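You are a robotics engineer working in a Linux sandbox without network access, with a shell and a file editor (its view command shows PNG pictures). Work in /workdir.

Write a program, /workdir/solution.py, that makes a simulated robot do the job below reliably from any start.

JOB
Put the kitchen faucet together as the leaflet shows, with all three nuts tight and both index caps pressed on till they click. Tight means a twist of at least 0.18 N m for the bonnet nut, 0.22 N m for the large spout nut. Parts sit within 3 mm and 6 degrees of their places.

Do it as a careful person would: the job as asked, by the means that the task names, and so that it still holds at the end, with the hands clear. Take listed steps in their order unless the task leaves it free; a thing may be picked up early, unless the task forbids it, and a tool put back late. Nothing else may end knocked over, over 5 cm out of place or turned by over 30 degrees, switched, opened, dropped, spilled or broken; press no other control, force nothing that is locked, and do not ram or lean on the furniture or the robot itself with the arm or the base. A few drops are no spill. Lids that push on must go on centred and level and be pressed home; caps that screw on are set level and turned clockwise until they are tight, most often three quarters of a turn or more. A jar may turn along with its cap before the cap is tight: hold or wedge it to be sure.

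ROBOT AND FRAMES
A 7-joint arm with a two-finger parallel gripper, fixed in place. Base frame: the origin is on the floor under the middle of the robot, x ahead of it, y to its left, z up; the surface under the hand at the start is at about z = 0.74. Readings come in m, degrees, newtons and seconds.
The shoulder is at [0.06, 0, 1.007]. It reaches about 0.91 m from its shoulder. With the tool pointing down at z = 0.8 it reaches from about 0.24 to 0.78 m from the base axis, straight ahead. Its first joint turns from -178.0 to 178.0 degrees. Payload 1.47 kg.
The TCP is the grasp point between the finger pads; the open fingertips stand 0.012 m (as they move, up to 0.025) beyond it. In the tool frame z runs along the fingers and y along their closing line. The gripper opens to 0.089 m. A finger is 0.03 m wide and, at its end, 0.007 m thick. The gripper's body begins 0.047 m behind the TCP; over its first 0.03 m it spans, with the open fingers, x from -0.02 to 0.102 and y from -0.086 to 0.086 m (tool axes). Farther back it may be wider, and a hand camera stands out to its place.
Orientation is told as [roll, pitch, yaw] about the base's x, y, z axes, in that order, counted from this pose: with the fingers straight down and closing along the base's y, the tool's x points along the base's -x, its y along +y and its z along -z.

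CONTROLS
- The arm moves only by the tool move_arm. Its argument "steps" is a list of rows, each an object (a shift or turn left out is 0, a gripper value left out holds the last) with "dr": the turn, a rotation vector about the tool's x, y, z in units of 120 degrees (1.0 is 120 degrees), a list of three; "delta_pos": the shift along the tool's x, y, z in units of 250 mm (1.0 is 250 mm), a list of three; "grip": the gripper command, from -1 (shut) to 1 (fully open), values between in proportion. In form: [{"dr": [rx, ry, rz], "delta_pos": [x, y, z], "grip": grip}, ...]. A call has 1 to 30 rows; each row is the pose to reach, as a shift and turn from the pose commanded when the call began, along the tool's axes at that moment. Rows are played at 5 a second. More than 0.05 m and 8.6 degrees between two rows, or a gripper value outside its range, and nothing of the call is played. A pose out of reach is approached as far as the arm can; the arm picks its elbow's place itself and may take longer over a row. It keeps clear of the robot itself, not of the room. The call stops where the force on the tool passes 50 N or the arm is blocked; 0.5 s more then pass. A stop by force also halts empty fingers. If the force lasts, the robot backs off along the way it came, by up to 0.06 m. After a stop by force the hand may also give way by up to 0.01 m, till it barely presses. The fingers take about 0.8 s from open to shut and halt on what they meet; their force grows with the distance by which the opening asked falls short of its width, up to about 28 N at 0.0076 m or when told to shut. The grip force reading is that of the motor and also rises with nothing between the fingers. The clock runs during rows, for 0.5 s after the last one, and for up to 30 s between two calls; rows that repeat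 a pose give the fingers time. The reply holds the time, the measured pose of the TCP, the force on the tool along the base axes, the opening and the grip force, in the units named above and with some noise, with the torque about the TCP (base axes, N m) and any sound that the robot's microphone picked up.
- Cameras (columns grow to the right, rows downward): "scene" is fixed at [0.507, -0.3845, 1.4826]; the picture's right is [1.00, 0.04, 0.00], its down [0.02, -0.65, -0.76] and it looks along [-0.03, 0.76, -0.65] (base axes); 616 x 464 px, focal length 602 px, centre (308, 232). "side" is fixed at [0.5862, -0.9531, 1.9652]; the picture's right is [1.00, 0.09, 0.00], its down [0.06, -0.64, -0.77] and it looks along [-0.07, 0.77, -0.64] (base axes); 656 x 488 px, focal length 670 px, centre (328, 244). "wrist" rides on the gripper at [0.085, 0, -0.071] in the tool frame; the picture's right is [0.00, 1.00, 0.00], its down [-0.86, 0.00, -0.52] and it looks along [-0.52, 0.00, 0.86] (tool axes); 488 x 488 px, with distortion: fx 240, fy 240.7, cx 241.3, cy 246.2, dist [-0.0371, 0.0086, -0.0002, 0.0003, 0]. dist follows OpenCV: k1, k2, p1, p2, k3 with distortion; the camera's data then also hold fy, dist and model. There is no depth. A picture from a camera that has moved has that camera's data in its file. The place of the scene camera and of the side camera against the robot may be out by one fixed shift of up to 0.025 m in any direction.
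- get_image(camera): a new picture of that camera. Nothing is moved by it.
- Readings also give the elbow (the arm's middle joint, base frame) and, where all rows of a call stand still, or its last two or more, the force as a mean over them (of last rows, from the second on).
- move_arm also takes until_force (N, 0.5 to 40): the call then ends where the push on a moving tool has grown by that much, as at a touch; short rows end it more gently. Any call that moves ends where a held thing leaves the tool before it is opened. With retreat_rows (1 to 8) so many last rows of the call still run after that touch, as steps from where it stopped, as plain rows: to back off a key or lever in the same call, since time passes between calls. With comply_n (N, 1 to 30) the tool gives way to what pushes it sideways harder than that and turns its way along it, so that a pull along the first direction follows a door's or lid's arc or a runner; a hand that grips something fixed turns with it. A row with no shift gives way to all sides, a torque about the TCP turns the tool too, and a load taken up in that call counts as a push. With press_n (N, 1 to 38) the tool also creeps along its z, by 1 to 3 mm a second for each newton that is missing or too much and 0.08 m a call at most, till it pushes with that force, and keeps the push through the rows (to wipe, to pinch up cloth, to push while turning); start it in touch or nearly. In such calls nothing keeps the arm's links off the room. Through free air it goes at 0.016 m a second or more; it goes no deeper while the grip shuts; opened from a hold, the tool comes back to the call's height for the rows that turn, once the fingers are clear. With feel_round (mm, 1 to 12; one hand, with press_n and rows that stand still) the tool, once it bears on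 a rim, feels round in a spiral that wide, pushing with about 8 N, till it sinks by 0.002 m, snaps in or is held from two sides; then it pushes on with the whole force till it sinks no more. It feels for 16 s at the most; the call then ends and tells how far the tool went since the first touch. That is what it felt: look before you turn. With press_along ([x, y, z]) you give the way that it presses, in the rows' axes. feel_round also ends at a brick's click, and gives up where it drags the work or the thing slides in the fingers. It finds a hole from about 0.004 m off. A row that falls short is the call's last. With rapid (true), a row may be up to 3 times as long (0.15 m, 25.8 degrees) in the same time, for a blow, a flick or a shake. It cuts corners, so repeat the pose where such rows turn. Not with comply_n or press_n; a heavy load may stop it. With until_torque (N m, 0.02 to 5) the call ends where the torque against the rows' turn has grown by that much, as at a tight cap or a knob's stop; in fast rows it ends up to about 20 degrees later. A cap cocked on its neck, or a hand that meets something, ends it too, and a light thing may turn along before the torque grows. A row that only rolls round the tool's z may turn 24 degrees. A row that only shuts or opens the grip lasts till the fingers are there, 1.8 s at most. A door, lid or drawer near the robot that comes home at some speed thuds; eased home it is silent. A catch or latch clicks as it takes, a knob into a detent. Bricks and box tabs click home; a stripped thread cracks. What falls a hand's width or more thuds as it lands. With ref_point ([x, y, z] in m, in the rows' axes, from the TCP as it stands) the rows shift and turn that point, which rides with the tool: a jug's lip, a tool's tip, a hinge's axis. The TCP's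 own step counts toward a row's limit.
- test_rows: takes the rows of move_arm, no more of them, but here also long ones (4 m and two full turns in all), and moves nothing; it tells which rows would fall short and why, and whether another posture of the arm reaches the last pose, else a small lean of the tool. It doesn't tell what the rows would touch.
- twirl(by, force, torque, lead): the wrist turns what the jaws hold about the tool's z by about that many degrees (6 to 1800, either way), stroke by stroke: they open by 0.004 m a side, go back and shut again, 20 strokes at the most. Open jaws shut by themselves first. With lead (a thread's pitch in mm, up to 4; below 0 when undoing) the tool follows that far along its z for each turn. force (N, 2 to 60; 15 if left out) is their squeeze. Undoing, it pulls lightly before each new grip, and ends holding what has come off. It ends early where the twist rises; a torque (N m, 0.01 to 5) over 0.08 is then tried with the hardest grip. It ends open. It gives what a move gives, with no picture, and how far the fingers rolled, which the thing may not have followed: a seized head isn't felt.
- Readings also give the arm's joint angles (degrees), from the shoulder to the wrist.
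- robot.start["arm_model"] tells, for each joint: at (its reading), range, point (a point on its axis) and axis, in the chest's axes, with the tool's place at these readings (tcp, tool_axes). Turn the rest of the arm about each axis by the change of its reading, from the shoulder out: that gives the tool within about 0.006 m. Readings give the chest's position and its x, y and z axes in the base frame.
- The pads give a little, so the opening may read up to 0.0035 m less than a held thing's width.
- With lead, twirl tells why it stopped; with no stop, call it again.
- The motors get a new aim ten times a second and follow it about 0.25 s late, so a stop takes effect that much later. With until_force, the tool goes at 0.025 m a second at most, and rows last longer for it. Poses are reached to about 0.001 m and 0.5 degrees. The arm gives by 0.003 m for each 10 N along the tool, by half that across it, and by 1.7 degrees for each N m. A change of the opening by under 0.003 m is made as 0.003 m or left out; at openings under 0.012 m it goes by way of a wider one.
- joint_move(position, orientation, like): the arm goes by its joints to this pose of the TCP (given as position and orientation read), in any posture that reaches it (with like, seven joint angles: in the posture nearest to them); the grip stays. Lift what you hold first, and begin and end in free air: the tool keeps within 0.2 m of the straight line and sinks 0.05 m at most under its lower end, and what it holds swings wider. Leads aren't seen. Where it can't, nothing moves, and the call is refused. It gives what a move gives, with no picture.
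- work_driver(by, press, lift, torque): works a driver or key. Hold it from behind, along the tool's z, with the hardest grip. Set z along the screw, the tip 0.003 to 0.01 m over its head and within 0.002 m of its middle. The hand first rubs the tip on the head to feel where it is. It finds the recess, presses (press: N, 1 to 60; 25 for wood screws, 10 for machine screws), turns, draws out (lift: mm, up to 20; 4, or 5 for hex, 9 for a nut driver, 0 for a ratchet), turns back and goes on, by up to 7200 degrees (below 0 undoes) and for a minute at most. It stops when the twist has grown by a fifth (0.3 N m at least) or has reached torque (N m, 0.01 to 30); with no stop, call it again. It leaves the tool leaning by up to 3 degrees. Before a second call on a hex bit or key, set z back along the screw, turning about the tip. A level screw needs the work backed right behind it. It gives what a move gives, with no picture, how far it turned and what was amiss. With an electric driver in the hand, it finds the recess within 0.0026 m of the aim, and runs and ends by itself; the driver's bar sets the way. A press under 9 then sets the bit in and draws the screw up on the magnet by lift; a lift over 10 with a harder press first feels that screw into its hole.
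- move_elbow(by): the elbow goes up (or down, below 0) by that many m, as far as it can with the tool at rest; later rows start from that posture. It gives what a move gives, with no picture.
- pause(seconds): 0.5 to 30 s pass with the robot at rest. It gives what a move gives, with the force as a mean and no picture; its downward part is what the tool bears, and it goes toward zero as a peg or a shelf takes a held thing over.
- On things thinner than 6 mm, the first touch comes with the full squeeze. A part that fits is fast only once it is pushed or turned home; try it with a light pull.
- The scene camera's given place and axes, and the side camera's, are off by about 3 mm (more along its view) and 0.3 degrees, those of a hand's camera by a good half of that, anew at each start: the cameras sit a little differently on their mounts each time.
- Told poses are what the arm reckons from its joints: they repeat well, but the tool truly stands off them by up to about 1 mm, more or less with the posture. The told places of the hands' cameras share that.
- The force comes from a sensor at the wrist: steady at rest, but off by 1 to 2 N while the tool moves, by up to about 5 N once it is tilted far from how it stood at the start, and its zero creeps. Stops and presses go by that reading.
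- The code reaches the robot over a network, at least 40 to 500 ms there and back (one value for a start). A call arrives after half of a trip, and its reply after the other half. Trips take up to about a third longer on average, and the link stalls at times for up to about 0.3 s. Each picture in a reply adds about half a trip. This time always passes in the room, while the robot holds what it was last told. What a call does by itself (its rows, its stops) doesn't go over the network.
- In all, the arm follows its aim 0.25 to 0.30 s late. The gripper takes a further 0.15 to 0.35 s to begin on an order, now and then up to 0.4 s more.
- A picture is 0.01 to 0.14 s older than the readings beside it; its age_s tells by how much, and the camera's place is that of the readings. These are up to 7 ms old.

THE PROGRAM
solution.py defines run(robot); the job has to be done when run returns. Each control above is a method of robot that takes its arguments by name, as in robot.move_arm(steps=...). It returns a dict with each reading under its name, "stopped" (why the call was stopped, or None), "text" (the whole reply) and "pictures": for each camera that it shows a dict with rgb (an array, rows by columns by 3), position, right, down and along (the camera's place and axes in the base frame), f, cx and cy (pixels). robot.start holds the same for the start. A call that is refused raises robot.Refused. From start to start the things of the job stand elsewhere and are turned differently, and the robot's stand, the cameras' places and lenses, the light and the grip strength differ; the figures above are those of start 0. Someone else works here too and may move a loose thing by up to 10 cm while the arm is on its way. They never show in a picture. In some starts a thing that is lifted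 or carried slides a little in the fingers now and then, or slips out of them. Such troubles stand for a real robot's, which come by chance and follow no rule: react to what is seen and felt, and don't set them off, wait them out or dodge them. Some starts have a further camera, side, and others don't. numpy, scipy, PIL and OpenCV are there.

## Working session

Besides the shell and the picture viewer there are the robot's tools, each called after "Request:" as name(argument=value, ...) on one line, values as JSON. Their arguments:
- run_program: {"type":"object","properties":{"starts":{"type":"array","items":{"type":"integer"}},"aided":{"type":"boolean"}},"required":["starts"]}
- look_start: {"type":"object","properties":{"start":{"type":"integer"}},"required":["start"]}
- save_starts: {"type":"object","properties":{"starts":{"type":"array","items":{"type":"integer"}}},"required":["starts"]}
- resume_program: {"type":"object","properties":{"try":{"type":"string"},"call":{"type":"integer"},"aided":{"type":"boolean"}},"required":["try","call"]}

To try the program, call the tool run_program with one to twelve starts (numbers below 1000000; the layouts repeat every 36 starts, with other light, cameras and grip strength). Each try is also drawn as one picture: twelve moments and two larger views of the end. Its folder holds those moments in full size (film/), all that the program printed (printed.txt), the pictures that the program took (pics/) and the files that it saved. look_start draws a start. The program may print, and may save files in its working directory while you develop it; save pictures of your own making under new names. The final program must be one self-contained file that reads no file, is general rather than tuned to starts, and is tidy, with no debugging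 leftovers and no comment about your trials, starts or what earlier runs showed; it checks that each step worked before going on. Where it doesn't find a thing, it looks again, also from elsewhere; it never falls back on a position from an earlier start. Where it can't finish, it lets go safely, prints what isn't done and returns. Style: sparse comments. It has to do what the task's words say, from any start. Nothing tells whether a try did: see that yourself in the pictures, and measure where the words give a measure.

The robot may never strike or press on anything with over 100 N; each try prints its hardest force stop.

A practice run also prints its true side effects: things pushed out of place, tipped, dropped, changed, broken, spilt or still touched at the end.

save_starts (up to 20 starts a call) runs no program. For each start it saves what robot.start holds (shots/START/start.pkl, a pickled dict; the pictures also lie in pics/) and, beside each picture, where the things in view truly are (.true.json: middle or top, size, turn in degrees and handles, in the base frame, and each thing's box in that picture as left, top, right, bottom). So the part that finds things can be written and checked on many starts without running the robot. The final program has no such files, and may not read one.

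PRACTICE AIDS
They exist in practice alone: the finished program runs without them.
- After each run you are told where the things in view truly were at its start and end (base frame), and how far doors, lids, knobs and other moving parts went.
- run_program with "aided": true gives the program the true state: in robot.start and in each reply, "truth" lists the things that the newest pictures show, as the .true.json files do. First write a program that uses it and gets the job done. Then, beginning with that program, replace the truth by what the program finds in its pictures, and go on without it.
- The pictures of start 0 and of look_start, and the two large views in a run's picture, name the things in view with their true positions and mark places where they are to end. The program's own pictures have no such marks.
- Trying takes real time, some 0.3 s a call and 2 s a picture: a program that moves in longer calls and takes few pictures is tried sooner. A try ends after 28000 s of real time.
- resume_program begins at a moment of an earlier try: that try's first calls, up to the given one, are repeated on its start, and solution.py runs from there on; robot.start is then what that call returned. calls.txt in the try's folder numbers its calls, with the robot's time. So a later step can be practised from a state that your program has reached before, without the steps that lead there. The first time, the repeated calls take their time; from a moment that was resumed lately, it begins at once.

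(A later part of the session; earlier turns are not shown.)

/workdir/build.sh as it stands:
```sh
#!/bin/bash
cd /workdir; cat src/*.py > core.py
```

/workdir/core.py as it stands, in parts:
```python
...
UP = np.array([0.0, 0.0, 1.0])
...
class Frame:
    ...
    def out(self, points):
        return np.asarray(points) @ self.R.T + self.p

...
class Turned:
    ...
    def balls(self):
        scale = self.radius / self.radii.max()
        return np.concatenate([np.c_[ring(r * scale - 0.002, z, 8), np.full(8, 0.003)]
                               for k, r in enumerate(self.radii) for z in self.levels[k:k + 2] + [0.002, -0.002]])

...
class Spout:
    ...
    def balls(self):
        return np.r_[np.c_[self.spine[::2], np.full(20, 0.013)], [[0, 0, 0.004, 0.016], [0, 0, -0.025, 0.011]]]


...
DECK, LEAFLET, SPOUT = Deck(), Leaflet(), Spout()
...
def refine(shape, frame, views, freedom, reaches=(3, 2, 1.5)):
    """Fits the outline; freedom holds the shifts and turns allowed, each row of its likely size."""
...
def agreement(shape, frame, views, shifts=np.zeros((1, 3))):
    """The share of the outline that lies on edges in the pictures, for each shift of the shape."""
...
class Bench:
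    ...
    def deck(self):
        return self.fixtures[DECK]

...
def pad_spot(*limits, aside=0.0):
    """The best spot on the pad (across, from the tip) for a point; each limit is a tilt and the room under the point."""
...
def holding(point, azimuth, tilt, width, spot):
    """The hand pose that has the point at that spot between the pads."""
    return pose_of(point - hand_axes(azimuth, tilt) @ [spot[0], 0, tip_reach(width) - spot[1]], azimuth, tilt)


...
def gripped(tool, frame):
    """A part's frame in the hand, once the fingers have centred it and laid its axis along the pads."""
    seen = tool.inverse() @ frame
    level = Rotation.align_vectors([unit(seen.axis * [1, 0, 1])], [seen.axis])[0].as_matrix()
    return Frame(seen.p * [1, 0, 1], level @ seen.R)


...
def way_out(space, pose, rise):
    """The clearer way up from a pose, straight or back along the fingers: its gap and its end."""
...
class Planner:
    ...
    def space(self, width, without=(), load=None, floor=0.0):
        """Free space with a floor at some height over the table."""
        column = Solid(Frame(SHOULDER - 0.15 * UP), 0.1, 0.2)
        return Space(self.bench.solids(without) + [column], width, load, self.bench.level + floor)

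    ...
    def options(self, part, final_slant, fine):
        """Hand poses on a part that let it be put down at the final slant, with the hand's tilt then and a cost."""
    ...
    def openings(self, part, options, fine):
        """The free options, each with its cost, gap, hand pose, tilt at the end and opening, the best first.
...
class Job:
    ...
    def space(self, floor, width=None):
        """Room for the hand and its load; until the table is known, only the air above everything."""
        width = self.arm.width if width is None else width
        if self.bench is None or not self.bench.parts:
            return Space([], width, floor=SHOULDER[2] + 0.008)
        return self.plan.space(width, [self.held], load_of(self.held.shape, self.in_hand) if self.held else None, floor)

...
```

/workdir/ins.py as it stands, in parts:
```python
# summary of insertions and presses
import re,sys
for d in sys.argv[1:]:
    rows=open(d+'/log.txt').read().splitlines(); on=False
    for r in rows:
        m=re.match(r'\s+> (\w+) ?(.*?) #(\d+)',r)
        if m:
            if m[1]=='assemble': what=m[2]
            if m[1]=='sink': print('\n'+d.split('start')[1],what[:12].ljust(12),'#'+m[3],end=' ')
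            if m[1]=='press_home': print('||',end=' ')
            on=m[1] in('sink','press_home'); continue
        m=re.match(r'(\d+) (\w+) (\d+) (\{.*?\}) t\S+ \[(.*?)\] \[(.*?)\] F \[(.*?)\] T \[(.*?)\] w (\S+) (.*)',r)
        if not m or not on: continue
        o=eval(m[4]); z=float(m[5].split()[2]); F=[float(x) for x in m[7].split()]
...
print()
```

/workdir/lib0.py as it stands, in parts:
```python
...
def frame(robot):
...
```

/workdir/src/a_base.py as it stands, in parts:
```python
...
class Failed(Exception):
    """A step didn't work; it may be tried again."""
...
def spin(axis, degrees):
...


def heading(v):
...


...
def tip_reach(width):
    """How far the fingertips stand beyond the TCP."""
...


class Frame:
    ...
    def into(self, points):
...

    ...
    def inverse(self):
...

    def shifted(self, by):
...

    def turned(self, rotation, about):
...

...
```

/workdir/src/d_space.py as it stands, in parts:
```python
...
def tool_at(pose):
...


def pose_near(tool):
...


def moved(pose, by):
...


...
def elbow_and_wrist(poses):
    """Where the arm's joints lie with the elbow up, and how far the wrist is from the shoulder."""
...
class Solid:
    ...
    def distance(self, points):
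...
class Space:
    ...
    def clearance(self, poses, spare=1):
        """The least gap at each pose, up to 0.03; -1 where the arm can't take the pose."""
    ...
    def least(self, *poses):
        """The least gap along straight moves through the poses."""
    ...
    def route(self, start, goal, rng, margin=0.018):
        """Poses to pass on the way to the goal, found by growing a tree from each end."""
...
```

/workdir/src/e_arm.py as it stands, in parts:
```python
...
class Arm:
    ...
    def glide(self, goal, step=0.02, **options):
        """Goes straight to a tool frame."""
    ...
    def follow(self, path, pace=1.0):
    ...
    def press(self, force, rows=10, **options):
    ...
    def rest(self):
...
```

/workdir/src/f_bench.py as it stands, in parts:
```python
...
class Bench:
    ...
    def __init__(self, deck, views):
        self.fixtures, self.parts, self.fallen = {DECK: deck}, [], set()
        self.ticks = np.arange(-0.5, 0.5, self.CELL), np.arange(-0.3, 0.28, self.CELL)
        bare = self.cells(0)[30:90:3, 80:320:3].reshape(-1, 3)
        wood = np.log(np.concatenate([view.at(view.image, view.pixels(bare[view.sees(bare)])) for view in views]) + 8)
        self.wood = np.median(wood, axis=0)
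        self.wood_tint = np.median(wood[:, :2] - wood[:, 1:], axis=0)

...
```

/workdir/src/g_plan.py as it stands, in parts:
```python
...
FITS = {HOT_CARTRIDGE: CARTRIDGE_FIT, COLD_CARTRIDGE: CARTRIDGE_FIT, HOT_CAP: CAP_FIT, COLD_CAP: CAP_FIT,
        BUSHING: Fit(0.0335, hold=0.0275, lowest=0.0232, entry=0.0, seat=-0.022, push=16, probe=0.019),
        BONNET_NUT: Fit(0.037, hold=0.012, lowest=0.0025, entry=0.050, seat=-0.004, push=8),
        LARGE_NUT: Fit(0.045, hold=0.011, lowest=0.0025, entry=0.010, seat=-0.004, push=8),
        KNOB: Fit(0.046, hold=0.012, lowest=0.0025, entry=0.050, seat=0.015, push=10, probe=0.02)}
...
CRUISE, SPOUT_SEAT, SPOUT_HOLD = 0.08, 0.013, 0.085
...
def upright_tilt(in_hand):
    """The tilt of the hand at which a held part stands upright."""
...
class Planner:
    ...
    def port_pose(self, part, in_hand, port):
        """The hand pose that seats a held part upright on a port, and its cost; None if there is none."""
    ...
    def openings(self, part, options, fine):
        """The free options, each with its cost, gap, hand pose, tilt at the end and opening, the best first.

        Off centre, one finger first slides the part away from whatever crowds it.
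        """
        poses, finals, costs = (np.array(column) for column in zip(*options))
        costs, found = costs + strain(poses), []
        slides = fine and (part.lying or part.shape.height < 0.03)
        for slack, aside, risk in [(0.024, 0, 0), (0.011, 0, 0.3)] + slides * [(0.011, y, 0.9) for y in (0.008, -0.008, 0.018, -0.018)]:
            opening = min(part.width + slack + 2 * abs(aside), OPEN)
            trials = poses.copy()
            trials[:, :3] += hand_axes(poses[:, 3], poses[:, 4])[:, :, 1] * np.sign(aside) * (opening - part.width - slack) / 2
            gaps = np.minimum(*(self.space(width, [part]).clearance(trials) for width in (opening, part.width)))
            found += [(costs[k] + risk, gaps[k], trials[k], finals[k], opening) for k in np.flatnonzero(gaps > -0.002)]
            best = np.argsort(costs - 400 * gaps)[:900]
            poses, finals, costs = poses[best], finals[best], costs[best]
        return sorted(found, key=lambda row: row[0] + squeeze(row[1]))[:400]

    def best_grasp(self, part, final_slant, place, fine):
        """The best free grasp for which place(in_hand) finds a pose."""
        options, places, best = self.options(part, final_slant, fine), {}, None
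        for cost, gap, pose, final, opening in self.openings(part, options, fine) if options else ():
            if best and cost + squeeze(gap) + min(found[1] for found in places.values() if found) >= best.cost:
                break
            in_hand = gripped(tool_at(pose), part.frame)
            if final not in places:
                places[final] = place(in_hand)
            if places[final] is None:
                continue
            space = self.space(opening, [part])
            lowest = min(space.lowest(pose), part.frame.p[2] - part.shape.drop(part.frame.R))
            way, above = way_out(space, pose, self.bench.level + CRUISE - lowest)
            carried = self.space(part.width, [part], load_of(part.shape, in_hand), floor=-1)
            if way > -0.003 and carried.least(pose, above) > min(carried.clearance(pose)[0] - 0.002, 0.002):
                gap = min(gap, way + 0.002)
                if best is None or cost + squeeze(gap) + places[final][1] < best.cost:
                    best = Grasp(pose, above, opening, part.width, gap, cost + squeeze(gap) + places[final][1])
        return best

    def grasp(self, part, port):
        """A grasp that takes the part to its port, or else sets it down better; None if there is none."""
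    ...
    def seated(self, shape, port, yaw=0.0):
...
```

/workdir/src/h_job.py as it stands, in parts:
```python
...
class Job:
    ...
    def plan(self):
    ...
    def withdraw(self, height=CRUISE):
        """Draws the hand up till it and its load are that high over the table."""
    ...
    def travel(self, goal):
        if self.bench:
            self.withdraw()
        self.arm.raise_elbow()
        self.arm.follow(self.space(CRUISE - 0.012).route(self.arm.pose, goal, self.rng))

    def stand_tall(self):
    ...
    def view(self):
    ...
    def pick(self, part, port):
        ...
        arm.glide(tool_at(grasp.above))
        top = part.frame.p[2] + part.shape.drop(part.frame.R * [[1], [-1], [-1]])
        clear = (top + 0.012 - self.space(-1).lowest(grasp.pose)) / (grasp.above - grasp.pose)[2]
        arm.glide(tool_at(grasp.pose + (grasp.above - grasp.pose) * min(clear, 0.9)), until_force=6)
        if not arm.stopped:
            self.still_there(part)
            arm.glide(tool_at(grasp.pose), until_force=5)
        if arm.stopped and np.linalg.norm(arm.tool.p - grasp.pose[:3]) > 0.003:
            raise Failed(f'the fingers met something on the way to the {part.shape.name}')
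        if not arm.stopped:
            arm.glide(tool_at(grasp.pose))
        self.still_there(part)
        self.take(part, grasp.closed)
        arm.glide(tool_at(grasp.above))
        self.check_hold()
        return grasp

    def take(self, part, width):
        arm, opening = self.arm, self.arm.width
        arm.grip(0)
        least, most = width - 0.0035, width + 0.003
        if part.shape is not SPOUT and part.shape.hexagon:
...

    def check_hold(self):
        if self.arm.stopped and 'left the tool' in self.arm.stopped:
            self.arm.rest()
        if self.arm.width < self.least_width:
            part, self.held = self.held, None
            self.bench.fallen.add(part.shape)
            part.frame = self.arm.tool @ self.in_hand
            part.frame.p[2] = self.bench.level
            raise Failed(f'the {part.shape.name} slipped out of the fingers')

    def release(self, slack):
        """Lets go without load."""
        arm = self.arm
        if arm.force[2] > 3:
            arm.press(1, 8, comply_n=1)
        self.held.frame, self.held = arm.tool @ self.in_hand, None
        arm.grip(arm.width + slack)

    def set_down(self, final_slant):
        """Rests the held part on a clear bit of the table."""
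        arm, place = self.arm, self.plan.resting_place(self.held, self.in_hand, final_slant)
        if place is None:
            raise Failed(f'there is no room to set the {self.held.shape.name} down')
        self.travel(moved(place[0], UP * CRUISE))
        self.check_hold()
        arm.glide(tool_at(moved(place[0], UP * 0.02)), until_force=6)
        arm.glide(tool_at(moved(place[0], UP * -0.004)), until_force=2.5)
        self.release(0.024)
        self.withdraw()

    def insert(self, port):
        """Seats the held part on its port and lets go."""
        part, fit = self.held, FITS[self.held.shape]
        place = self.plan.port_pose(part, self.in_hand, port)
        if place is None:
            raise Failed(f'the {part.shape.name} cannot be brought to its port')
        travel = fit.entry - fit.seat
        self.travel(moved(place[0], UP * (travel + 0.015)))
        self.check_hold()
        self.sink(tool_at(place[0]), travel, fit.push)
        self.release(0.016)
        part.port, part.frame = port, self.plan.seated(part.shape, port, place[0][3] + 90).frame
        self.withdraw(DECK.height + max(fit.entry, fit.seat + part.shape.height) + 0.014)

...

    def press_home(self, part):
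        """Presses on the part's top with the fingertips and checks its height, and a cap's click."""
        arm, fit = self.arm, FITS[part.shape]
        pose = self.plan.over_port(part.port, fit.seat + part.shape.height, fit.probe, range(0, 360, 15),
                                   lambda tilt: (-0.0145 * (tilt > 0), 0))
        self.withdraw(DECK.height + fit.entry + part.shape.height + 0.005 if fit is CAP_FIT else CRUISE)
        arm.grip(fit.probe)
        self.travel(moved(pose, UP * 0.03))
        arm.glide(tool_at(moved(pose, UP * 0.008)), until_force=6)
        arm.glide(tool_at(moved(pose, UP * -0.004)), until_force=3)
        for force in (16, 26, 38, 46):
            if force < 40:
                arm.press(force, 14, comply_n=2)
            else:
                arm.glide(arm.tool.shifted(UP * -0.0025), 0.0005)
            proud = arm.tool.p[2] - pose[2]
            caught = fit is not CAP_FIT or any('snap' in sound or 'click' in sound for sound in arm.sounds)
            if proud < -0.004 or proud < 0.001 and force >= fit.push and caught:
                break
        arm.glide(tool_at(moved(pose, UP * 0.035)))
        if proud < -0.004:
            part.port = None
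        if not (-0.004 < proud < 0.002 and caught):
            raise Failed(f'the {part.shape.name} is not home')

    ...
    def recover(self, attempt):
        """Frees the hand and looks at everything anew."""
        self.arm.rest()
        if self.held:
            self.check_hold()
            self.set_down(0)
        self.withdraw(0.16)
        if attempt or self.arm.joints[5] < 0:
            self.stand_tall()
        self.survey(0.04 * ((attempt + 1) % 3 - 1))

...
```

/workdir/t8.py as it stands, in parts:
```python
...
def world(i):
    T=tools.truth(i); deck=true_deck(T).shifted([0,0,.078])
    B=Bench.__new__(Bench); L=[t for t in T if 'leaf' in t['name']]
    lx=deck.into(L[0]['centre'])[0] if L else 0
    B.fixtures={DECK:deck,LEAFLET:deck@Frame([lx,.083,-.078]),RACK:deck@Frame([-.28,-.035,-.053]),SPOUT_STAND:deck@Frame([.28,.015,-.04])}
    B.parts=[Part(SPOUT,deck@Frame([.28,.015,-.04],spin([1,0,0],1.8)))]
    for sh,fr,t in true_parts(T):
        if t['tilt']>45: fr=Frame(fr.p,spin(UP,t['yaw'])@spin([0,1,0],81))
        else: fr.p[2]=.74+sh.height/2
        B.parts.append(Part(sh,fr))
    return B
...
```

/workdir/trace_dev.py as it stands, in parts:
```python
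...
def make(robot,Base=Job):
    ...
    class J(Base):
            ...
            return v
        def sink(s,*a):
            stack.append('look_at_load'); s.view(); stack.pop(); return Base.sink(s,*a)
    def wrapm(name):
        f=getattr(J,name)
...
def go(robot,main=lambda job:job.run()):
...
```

```bash
cd /workdir && cat > t27.py <<'E'
from t8 import *
B=world(int(sys.argv[1])); P=Planner(B); p=[q for q in B.parts if q.shape.name==sys.argv[2]][0]; print(p.frame.p,B.deck.into(p.frame.p),B.deck.yaw)
R=P.openings(p,P.options(p,0,True),True)
R.sort(key=lambda r:-r[1])
for cost,gap,pose,final,op in R[:14]:
    sp=P.space(op,[p]); c=tool_at(pose).out(sp.balls[:,:3]); D=np.array([s.distance(c)-sp.balls[:,3] for s in sp.solids]); k,j=np.unravel_index(D.argmin(),D.shape)
    way,ab=way_out(sp,pose,.08); ih=gripped(tool_at(pose),p.frame)
    print('%.2f %.1f'%(cost,gap*1e3),round(pose[3]-heading(pose[:3]-SHOULDER)),pose[4],op,k,sp.balls[j],'way %.1f'%(way*1e3),(ab-pose)[:3],elbow_and_wrist(pose[None])[2])
E
python3 t27.py 5 "cold cap"
```

```text
[0.895 0.031 0.747] [ 0.3101  0.0915 -0.071 ] -45.00000000000001
2.94 2.0 -16 34.0 0.066 10 [ 0.     0.018 -0.125  0.04 ] way -0.2 [0.   0.   0.08] [0.6447]
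3.24 2.0 -16 34.0 0.066 10 [ 0.     0.018 -0.125  0.04 ] way -0.2 [0.   0.   0.08] [0.6447]
3.54 2.0 -16 34.0 0.066 10 [ 0.     0.018 -0.125  0.04 ] way -0.2 [0.   0.   0.08] [0.6447]
3.33 -1.1 -44 49.0 0.03 10 [ 0.      0.0592 -0.0496  0.0105] way -1.1 [0.   0.   0.08] [0.645]
3.63 -1.1 -44 49.0 0.03 10 [ 0.      0.0592 -0.0496  0.0105] way -1.1 [0.   0.   0.08] [0.645]
3.93 -1.1 -44 49.0 0.03 10 [ 0.      0.0592 -0.0496  0.0105] way -1.1 [0.   0.   0.08] [0.645]
```

```bash
cd /workdir && cat > t28.py <<'E'
from t8 import *
B=world(5); P=Planner(B); p=[q for q in B.parts if q.shape.name=='cold cap'][0]
pt=p.frame.out(UP*.001); rad=heading(pt-SHOULDER)
for sh in (0,.008,.018,.028):
  op=.03+2*sh; sp=P.space(op,[p]); sp2=P.space(.019,[p]); print('shove',sh)
  for tilt in range(30,64,4):
    spot=pad_spot((tilt,.0055)); row=[]
    for sw in range(-60,61,5):
        best=-1
        for s in(1,-1):
            q=holding(pt,rad+sw,tilt,.019,spot); q[:3]+=tool_at(q).R[:,1]*sh*s
            best=max(best,min(sp.clearance(q)[0],sp2.clearance(q)[0]))
        row.append('%3.0f'%(best*1e3) if best>-.5 else '  .')
    print(tilt,' '.join(row))
E
python3 t28.py
```

```text
shove 0
30   .   .   .   .   .   .   .   .   .   .   .   .   .   .   .   .   .   .   .   .   .   .   .   .   .
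34   .   .   .   .   .   .   .   . -10 -16 -23 -29 -35 -39 -42 -49 -56   .   .   .   .   .   .   .   .
38   .   .   .   .   .   .  -8  -8 -10 -15 -21 -28 -36 -43 -48 -42 -46 -46 -48   .   .   .   .   .   .
42   .   .   .   .   .  -8  -9 -12 -10 -15   .   .   .   .   . -40 -34 -42 -51 -51   .   .   .   .   .
46   .   .   .   .  -6 -10 -10 -14 -15   .   .   .   .   .   .   . -30 -39 -49 -50 -41   .   .   .   .
50   .   .   .   .  -5 -10 -13 -13 -19   .   .   .   .   .   .   . -24 -35 -47 -50 -41   .   .   .   .
54   .   .   .   .  -6 -10 -15 -13 -17   .   .   .   .   .   .   . -19 -32 -43 -46 -37   .   .   .   .
58   .   .   . -14  -9  -9 -15 -17   .   .   .   .   .   .   .   .   . -32 -47 -54 -41 -26   .   .   .
62   .   .   . -20 -13 -13 -13   .   .   .   .   .   .   .   .   .   .   . -49 -57 -41 -28   .   .   .
shove 0.008
30   .   .   .   .   .   .   .   .   .   .   .   .   .   .   .   .   .   .   .   .   .   .   .   .   .
34   .   .   .   .   .   .   . -12 -17  -8 -15 -21 -27 -33 -37 -42 -49 -56   .   .   .   .   .   .   .
38   .   .   .   .   . -15 -17  -6  -5  -7 -13 -21 -28 -35 -42 -45 -42 -46 -47 -48   .   .   .   .   .
42   .   .   .   . -18 -15  -8  -9 -10  -7   .   .   .   .   . -33 -36 -36 -47 -52 -47   .   .   .   .
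46   .   .   .   . -14  -8 -11  -9 -14   .   .   .   .   .   .   . -33 -33 -45 -47 -46   .   .   .   .
50   .   .   .  -8  -6  -7 -12 -13 -14   .   .   .   .   .   .   . -28 -29 -42 -47 -35 -36   .   .   .
54   .   .   . -10 -10  -7 -12 -14 -13   .   .   .   .   .   .   . -24 -26 -39 -43 -32 -31   .   .   .
58   .   .   . -12 -12  -9 -11 -17   .   .   .   .   .   .   .   .   . -40 -40 -48 -33 -33   .   .   .
62   .   .   . -15 -15 -15 -13   .   .   .   .   .   .   .   .   .   .   . -41 -50 -33 -32   .   .   .
shove 0.018
30   .   .   .   .   .   .   .   .   .   .   .   .   .   .   .   .   .   .   .   .   .   .   .   .   .
34   .   .   .   .   .   . -17 -22 -27   2  -5 -11 -17 -24 -29 -34 -40 -48 -54   .   .   .   .   .   .
38   .   .   .   . -17 -20 -16 -22  -3  -3  -4 -11 -18 -25 -32 -39 -45 -44 -44 -47 -47   .   .   .   .
42   .   .   . -21 -19 -16  -8  -8  -7  -8   .   .   .   .   . -38 -44 -43 -40 -49 -52 -44   .   .   .
46   .   .   . -19 -19 -15  -9 -11  -9   .   .   .   .   .   .   . -40 -36 -38 -48 -50 -42   .   .   .
50   .   . -20 -20 -20  -9  -8 -13 -14   .   .   .   .   .   .   . -35 -29 -35 -41 -49 -41 -32   .   .
54   .   . -21 -21 -21 -14  -7 -14 -17   .   .   .   .   .   .   . -32 -29 -32 -37 -46 -39 -28   .   .
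58   .   . -22 -22 -22 -17 -10 -12   .   .   .   .   .   .   .   .   . -49 -30 -39 -28 -42 -26   .   .
62   .   . -22 -24 -24 -19 -17   .   .   .   .   .   .   .   .   .   .   . -56 -40 -23 -42 -25   .   .
shove 0.028
30   .   .   .   .   .   .   .   . -39 -43 -41   .   .   . -18 -22 -30   .   .   .   .   .   .   .   .
34   .   .   .   .   . -21 -27 -32 -35 -42  -4 -12  -7 -14 -20 -26 -32 -38 -45 -52   .   .   .   .   .
38   .   .   . -18 -18 -23 -24 -31  -4  -5  -6 -13  -8 -15 -22 -29 -36 -43 -47 -42 -48 -46   .   .   .
42   .   .   . -19 -15 -22 -27  -8  -9  -8   .   .   .   .   . -44 -36 -42 -44 -43 -51 -49   .   .   .
46   .   . -21 -20 -14 -19  -9  -9 -13   .   .   .   .   .   .   . -46 -35 -36 -42 -49 -47 -36   .   .
50   .   . -22 -21 -16 -16 -13  -8 -14   .   .   .   .   .   .   . -42 -39 -32 -40 -48 -46 -35   .   .
54   .   . -22 -21 -17 -17 -16  -9 -14 -19   .   .   .   .   . -33 -41 -37 -31 -30 -45 -46 -35   .   .
58   . -22 -21 -21 -19 -18 -16 -11   .   .   .   .   .   .   .   .   . -57 -28 -29 -52 -52 -36 -25   .
62   . -22 -21 -21 -21 -20 -20 -18   .   .   .   .   .   .   .   .   . -57 -46 -30 -54 -51 -35 -25   .
```

```bash
cd /workdir && python3 ins.py runs/019_start{39,45,70,52} | cut -c1-230; python3 e2e.py runs/019_start{39,45,70,52} | tail -12
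```

```text
39 hot cartridg #41 t78.8(0/0) f58.4(1/1) || t93.8(1/0) c93.2(16/3) c93.3(24/1) 
39 cold cartrid #68 t79.4(0/0) f58.5(0/0) || t93.4(1/1) c93.3(16/2) c93.2(26/2) 
39 bushing midd #121 t70.8(1/0) f47.8(1/0) || t54.4(1/0) c54.3(16/2) 
39 bonnet nut h #147 t75.1(0/1) f42.4(1/1) 
39 bonnet nut c #301 t45.6(-0/1) f42.4(0/1) 
39 large nut mi #450 t41.8(-2/2) 
39 knob hot     #584 t95.6(1/1) f60.5(0/0) || t83.2(1/1) c83.0(15/1) 
39 knob cold    #612 t97.4(1/1) f62.2(1/1) || t83.2(1/1) c83.5(16/2) 
39 hot cap hot  #638 t98.9(0/0) f90.1(1/1) || t98.3(2/0)* c98.0(16/2) 
39 cold cap col #665 t95.4(-0/1) f87.6(1/1) || t98.5(1/1) c98.0(16/2) c96.7(26/1)* 
39 spout middle #695 t146.9(-1/1) f117.2(0/2) c117.2(14/0) 
45 hot cartridg #41 t78.5(0/1) f72.1(1/1) c57.2(24/1) || t93.0(1/1) c93.0(16/0) c92.8(26/1) 
45 cold cartrid #70 t78.0(-4/3) f55.4(0/1) || t92.3(1/0) c92.2(17/1) c92.0(26/1) 
45 bushing midd #97 t65.6(0/0) f64.1(9/5) f64.2(10/6) t64.2(1/1) f58.9(12/2) c58.8(15/0) f58.6(1/1) c58.5(16/1) 
45 bushing midd #147 t65.9(1/0) f43.9(1/1) || t53.3(0/0) c53.2(16/0) 
45 bonnet nut h #172 t73.9(1/0) f41.0(1/0) 
45 bonnet nut c #321 t73.6(1/0) f40.9(1/1) 
45 large nut mi #490 t43.7(1/0) f40.0(1/1) 
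45 knob hot     #629 t94.0(1/1) f58.5(0/1) || t82.2(1/1) c82.1(17/2) 
45 knob cold    #657 t65.3(-1/1) f63.2(0/1) || t82.3(1/1) c82.2(16/1) 
45 hot cap hot  #685 t95.8(1/0) f87.0(1/0) || t97.4(1/1) c96.5(16/0) c95.6(26/1)* 
45 cold cap col #713 t94.4(1/0) f86.2(1/0) || t97.2(2/1) c96.8(16/1) c95.5(27/1)* 
45 spout middle #743 t119.4(-1/2) c119.3(12/2) 
70 hot cartridg #41 t78.0(-4/3) f57.6(-2/1) || t93.1(1/0) c92.8(18/3) c92.0(26/1) 
70 cold cartrid #68 t79.0(-0/1) f55.1(-1/1) || t92.4(0/0) c92.4(15/1) c92.1(27/2) 
70 bushing midd #94 t65.9(0/0) f64.3(0/1) c58.9(15/3) f51.2(0/1) c51.1(16/1) f50.6(-0/0) c50.5(16/1) || || t66.6(0/1) t66.6(0/1) c64.5(17/1) c64.4(26/1) c63.9(37/2) || t66.7(1/1) t66.8(1/1) c66.1(16/1) c65.8(26/1) c64.0(37/2) || t
52 hot cartridg #41 t77.7(-3/1) f58.2(-0/2) || t92.7(1/1) c92.5(16/0) c92.4(25/1) 
52 cold cartrid #67 t79.0(-1/1) f55.1(0/1) || t92.4(1/0) c92.6(16/2) c92.4(26/2) 
52 bushing midd #93 t66.0(0/0) f64.9(9/3) t64.3(1/0) f42.7(1/1) || t53.3(1/0) c53.3(15/0) 
52 bonnet nut h #122 t75.7(-0/0) f42.5(12/1) 
52 bonnet nut c #274 t74.0(-0/0) f41.5(0/0) 
52 large nut mi #418 t40.6(0/0) 
52 knob hot     #552 t92.9(0/1) f58.7(1/0) || t82.4(1/0) c82.3(17/1) 
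52 knob cold    #578 t93.3(0/0) f58.3(0/0) || t82.2(1/0) c82.2(16/1) 
52 hot cap hot  #605 t93.0(0/1) f85.1(0/0) || t97.5(1/0) c96.8(18/3) c95.6(26/0)* 
52 cold cap col #632 t86.3(1/0) || t97.6(1/0) c96.9(16/2) c95.8(26/0)* 
52 spout middle #659 t138.9(-3/2) f129.3(4/2) c129.4(9/2) f129.1(5/3) c129.2(9/2) t146.7(-3/2) f129.4(7/2) c128.9(10/2) f129.1(7/2) c128.7(12/2) 
start39 car -0.8,0.5 | car -1.2,1.0 | bus -0.1,0.3 | nut 0.0,1.1 | nut -0.1,1.4 | nut -0.3,1.2 | kno -1.2,0.4 | kno -0.2,0.8 | cap 1.3,0.4 | cap 0.6,1.1 | spo -0.5,0.7
start45 car -0.8,2.9 | car -0.4,1.2 | bus -0.1,2.3 | nut 1.2,1.6 | nut 0.1,1.6 | nut -0.6,1.8 | kno 1.5,1.6 | kno -0.1,0.9 | cap 1.5,2.2 | cap 0.2,0.9 | spo -0.7,0.4
start70 car -0.8,-1.5 | car -0.3,-1.1
start52 car -0.6,-0.0 | car -1.1,0.5 | bus 1.1,0.5 | nut -0.0,-0.2 | nut 2.2,0.6 | nut 0.0,0.2 | kno 0.5,0.3 | kno 1.6,0.3 | cap 0.9,-0.1 | cap -0.0,0.3
cartridge 8 [-0.75  0.44] [0.3 1.3]
bushing 3 [0.33 1.03] [0.58 0.9 ]
bonnet nut 6 [0.58 1.01] [0.84 0.66]
large nut 3 [-0.26  1.05] [0.25 0.67]
knob 6 [0.35 0.72] [0.96 0.45]
cap 6 [0.74 0.81] [0.55 0.73]
spout 2 [-0.56  0.56] [0.11 0.18]
```

```bash
cd /workdir && python3 - <<'E'
def sub(p,old,new):
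    s=open(p).read(); assert s.count(old)==1,(p,old,s.count(old)); open(p,'w').write(s.replace(old,new))
G,H='src/g_plan.py','src/h_job.py'
sub(G,"carried.least(pose, above) > min(carried.clearance(pose)[0] - 0.002, 0.002)","carried.least(pose, above) > min(carried.clearance(pose)[0], way, 0.004) - 0.002")
sub(G,'''            found += [(costs[k] + risk, gaps[k]''','''            for pose in self.bench.blocked:
                gaps -= 0.004 * (np.abs(trials - pose) < [0.006, 0.006, 0.006, 5, 5]).all(1)
            found += [(costs[k] + risk, gaps[k]''')
sub('src/f_bench.py',"self.fixtures, self.parts, self.fallen = {DECK: deck}, [], set()","self.fixtures, self.parts, self.fallen, self.blocked = {DECK: deck}, [], set(), []")
sub(H,'''            raise Failed(f'the fingers met something on''','''            self.bench.blocked.append(grasp.pose)
            raise Failed(f'the fingers met something on''')
sub(H,'''        self.arm.follow(self.space(CRUISE - 0.012).route(self.arm.pose, goal, self.rng))
''','''        self.check_hold()
        path = self.space(CRUISE - 0.012).route(self.arm.pose, goal, self.rng)
        try:
            self.arm.follow(path, 0.5 if self.held else 1)
        finally:
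            self.check_hold()
''')
s=open(H).read()
a=s.index("    def check_hold("); b=s.index("    def release(")
s=s[:a]+'''    def check_hold(self):
        arm, part = self.arm, self.held
        if part and (arm.width < self.least_width or 'left the tool' in (arm.stopped or '')):
            arm.rest()
            arm.rest()
            if arm.width < 0.003:
                self.held, part.frame = None, None
                self.bench.fallen.add(part.shape)
                raise Failed(f'the {part.shape.name} slipped out of the fingers')
            if arm.width < self.least_width:
                self.least_width = 0.003
                raise Failed(f'the {part.shape.name} has shifted in the fingers')

    def load_has_slid(self):
        """Looks whether the load has slid or swung between the pads, and if so notes how it is held now."""
        shape, views, tool = self.held.shape, [self.view()], self.arm.tool
        frame, pads = tool @ self.in_hand, tool.out([0, 0, tip_reach(self.arm.width) - 0.012])
        slides = np.arange(0, 0.03 if shape is SPOUT else 0.016, 0.001)
        trials = [frame.turned(spin(tool.R[:, 1], swing), pads).shifted(-UP * slide) for swing in range(-15, 16, 3) for slide in slides]
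        best = max(trials, key=lambda trial: agreement(shape, trial, views)[0])
        play = np.c_[tool.R.T[:2] * 0.0007, np.zeros((2, 3))]
        before, after = (agreement(shape, refine(shape, trial, views, play, (2, 1.5)), views)[0] for trial in (frame, best))
        if after > before + 0.2:
            self.in_hand = tool.inverse() @ best
        return after > before + 0.2

'''+s[b:]
a=s.index("    def insert("); b=s.index("    def press_home(")
s=s[:a]+'''    def hover(self, find_seat, height):
        """Brings the load over its place; returns the tool's frame for when it is seated."""
        for _ in range(3):
            seat = find_seat()
            self.travel(moved(seat, UP * height))
            if not self.load_has_slid():
                return tool_at(seat)
        raise Failed(f'the {self.held.shape.name} keeps sliding in the fingers')

    def insert(self, port):
        """Seats the held part on its port and lets go."""
        part, fit = self.held, FITS[self.held.shape]

        def find_seat():
            place = self.plan.port_pose(part, self.in_hand, port)
            if place is None:
                raise Failed(f'the {part.shape.name} cannot be brought to its port')
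            return place[0]

        travel = fit.entry - fit.seat
        self.sink(self.hover(find_seat, travel + 0.015), travel, fit.push)
        self.release(0.016)
        part.port, part.frame = port, self.plan.seated(part.shape, port, self.arm.pose[3] + 90).frame
        self.withdraw(DECK.height + max(fit.entry, fit.seat + part.shape.height) + 0.014)

    def sink(self, seat, travel, push):
        """Lowers the tool to a frame, feeling for the hole if the load bears on a rim."""
        arm = self.arm

        def short():
            self.check_hold()
            if np.linalg.norm((arm.tool.p - seat.p)[:2]) > 0.008:
                raise Failed(f'the {self.held.shape.name} slid off its place')
            return arm.tool.p[2] - seat.p[2]

        for spiral in (3, 5):
            arm.glide(seat.shifted(UP * (travel + 0.004)), until_force=6)
            arm.glide(seat.shifted(UP * -0.002), until_force=2.5)
            before, caught = np.inf, False
            while 0.002 < short() < before - 0.0015:
                before = short()
                arm.press(push, feel_round=spiral)
                caught = bool(arm.stopped)
                if short() > 0.002 and (caught or short() < travel - 0.002):
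                    arm.press(push, 20, comply_n=1.5)
            # A load that has slid down in the fingers bottoms out early.
            if short() < (min(0.012, 0.6 * travel) if caught else 0.003):
                return
            arm.glide(arm.tool.shifted(UP * (travel + 0.012 - short())), 0.005, comply_n=1.5)
        raise Failed(f'the {self.held.shape.name} did not go into its place')

'''+s[b:]
s=s.replace('''        self.travel(moved(place[0], UP * CRUISE))
        self.check_hold()
''','''        self.travel(moved(place[0], UP * CRUISE))
''')
s=s.replace('''                self.check_hold()
                self.travel(moved(pose_near(seat), UP * (SPOUT.foot + 0.02)))
                self.check_hold()
                self.sink(seat, SPOUT.foot, 12)
''','''                self.check_hold()
                self.load_has_slid()
                self.sink(self.hover(lambda: pose_near(seated @ self.in_hand.inverse()), SPOUT.foot + 0.02), SPOUT.foot, 12)
''')
s=s.replace('''        if self.held:
            self.check_hold()
            self.set_down(0)''','''        if self.held:
            self.set_down(0)''')
open(H,'w').write(s)
sub('trace_dev.py','''        def sink(s,*a):
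            stack.append('look_at_load'); s.view(); stack.pop(); return Base.sink(s,*a)
''','''        def load_has_slid(s):
            stack.append('look_at_load'); old=s.in_hand; r=Base.load_has_slid(s); stack.pop()
            if r: print('SLID',s.held.shape.name,'#%d'%spy.n,((s.in_hand.p-old.p)*1e3).round(1),round(upright_tilt(s.in_hand)-upright_tilt(old),1))
            return r
''')
sub('t8.py',"B=Bench.__new__(Bench);","B=Bench.__new__(Bench); B.blocked=[];")
E
./build.sh; cat solution.py; python3 t8.py "[5]"
```

```text
import sys; sys.path.insert(0,'/workdir')
import trace_dev
def run(robot): trace_dev.go(robot)
5 2/0 -4/0 -32/0 164/0 29/0 -18/0 -2/0 -25/20 -13/0 w47:-16/34(2) sp -80/59 14s
```

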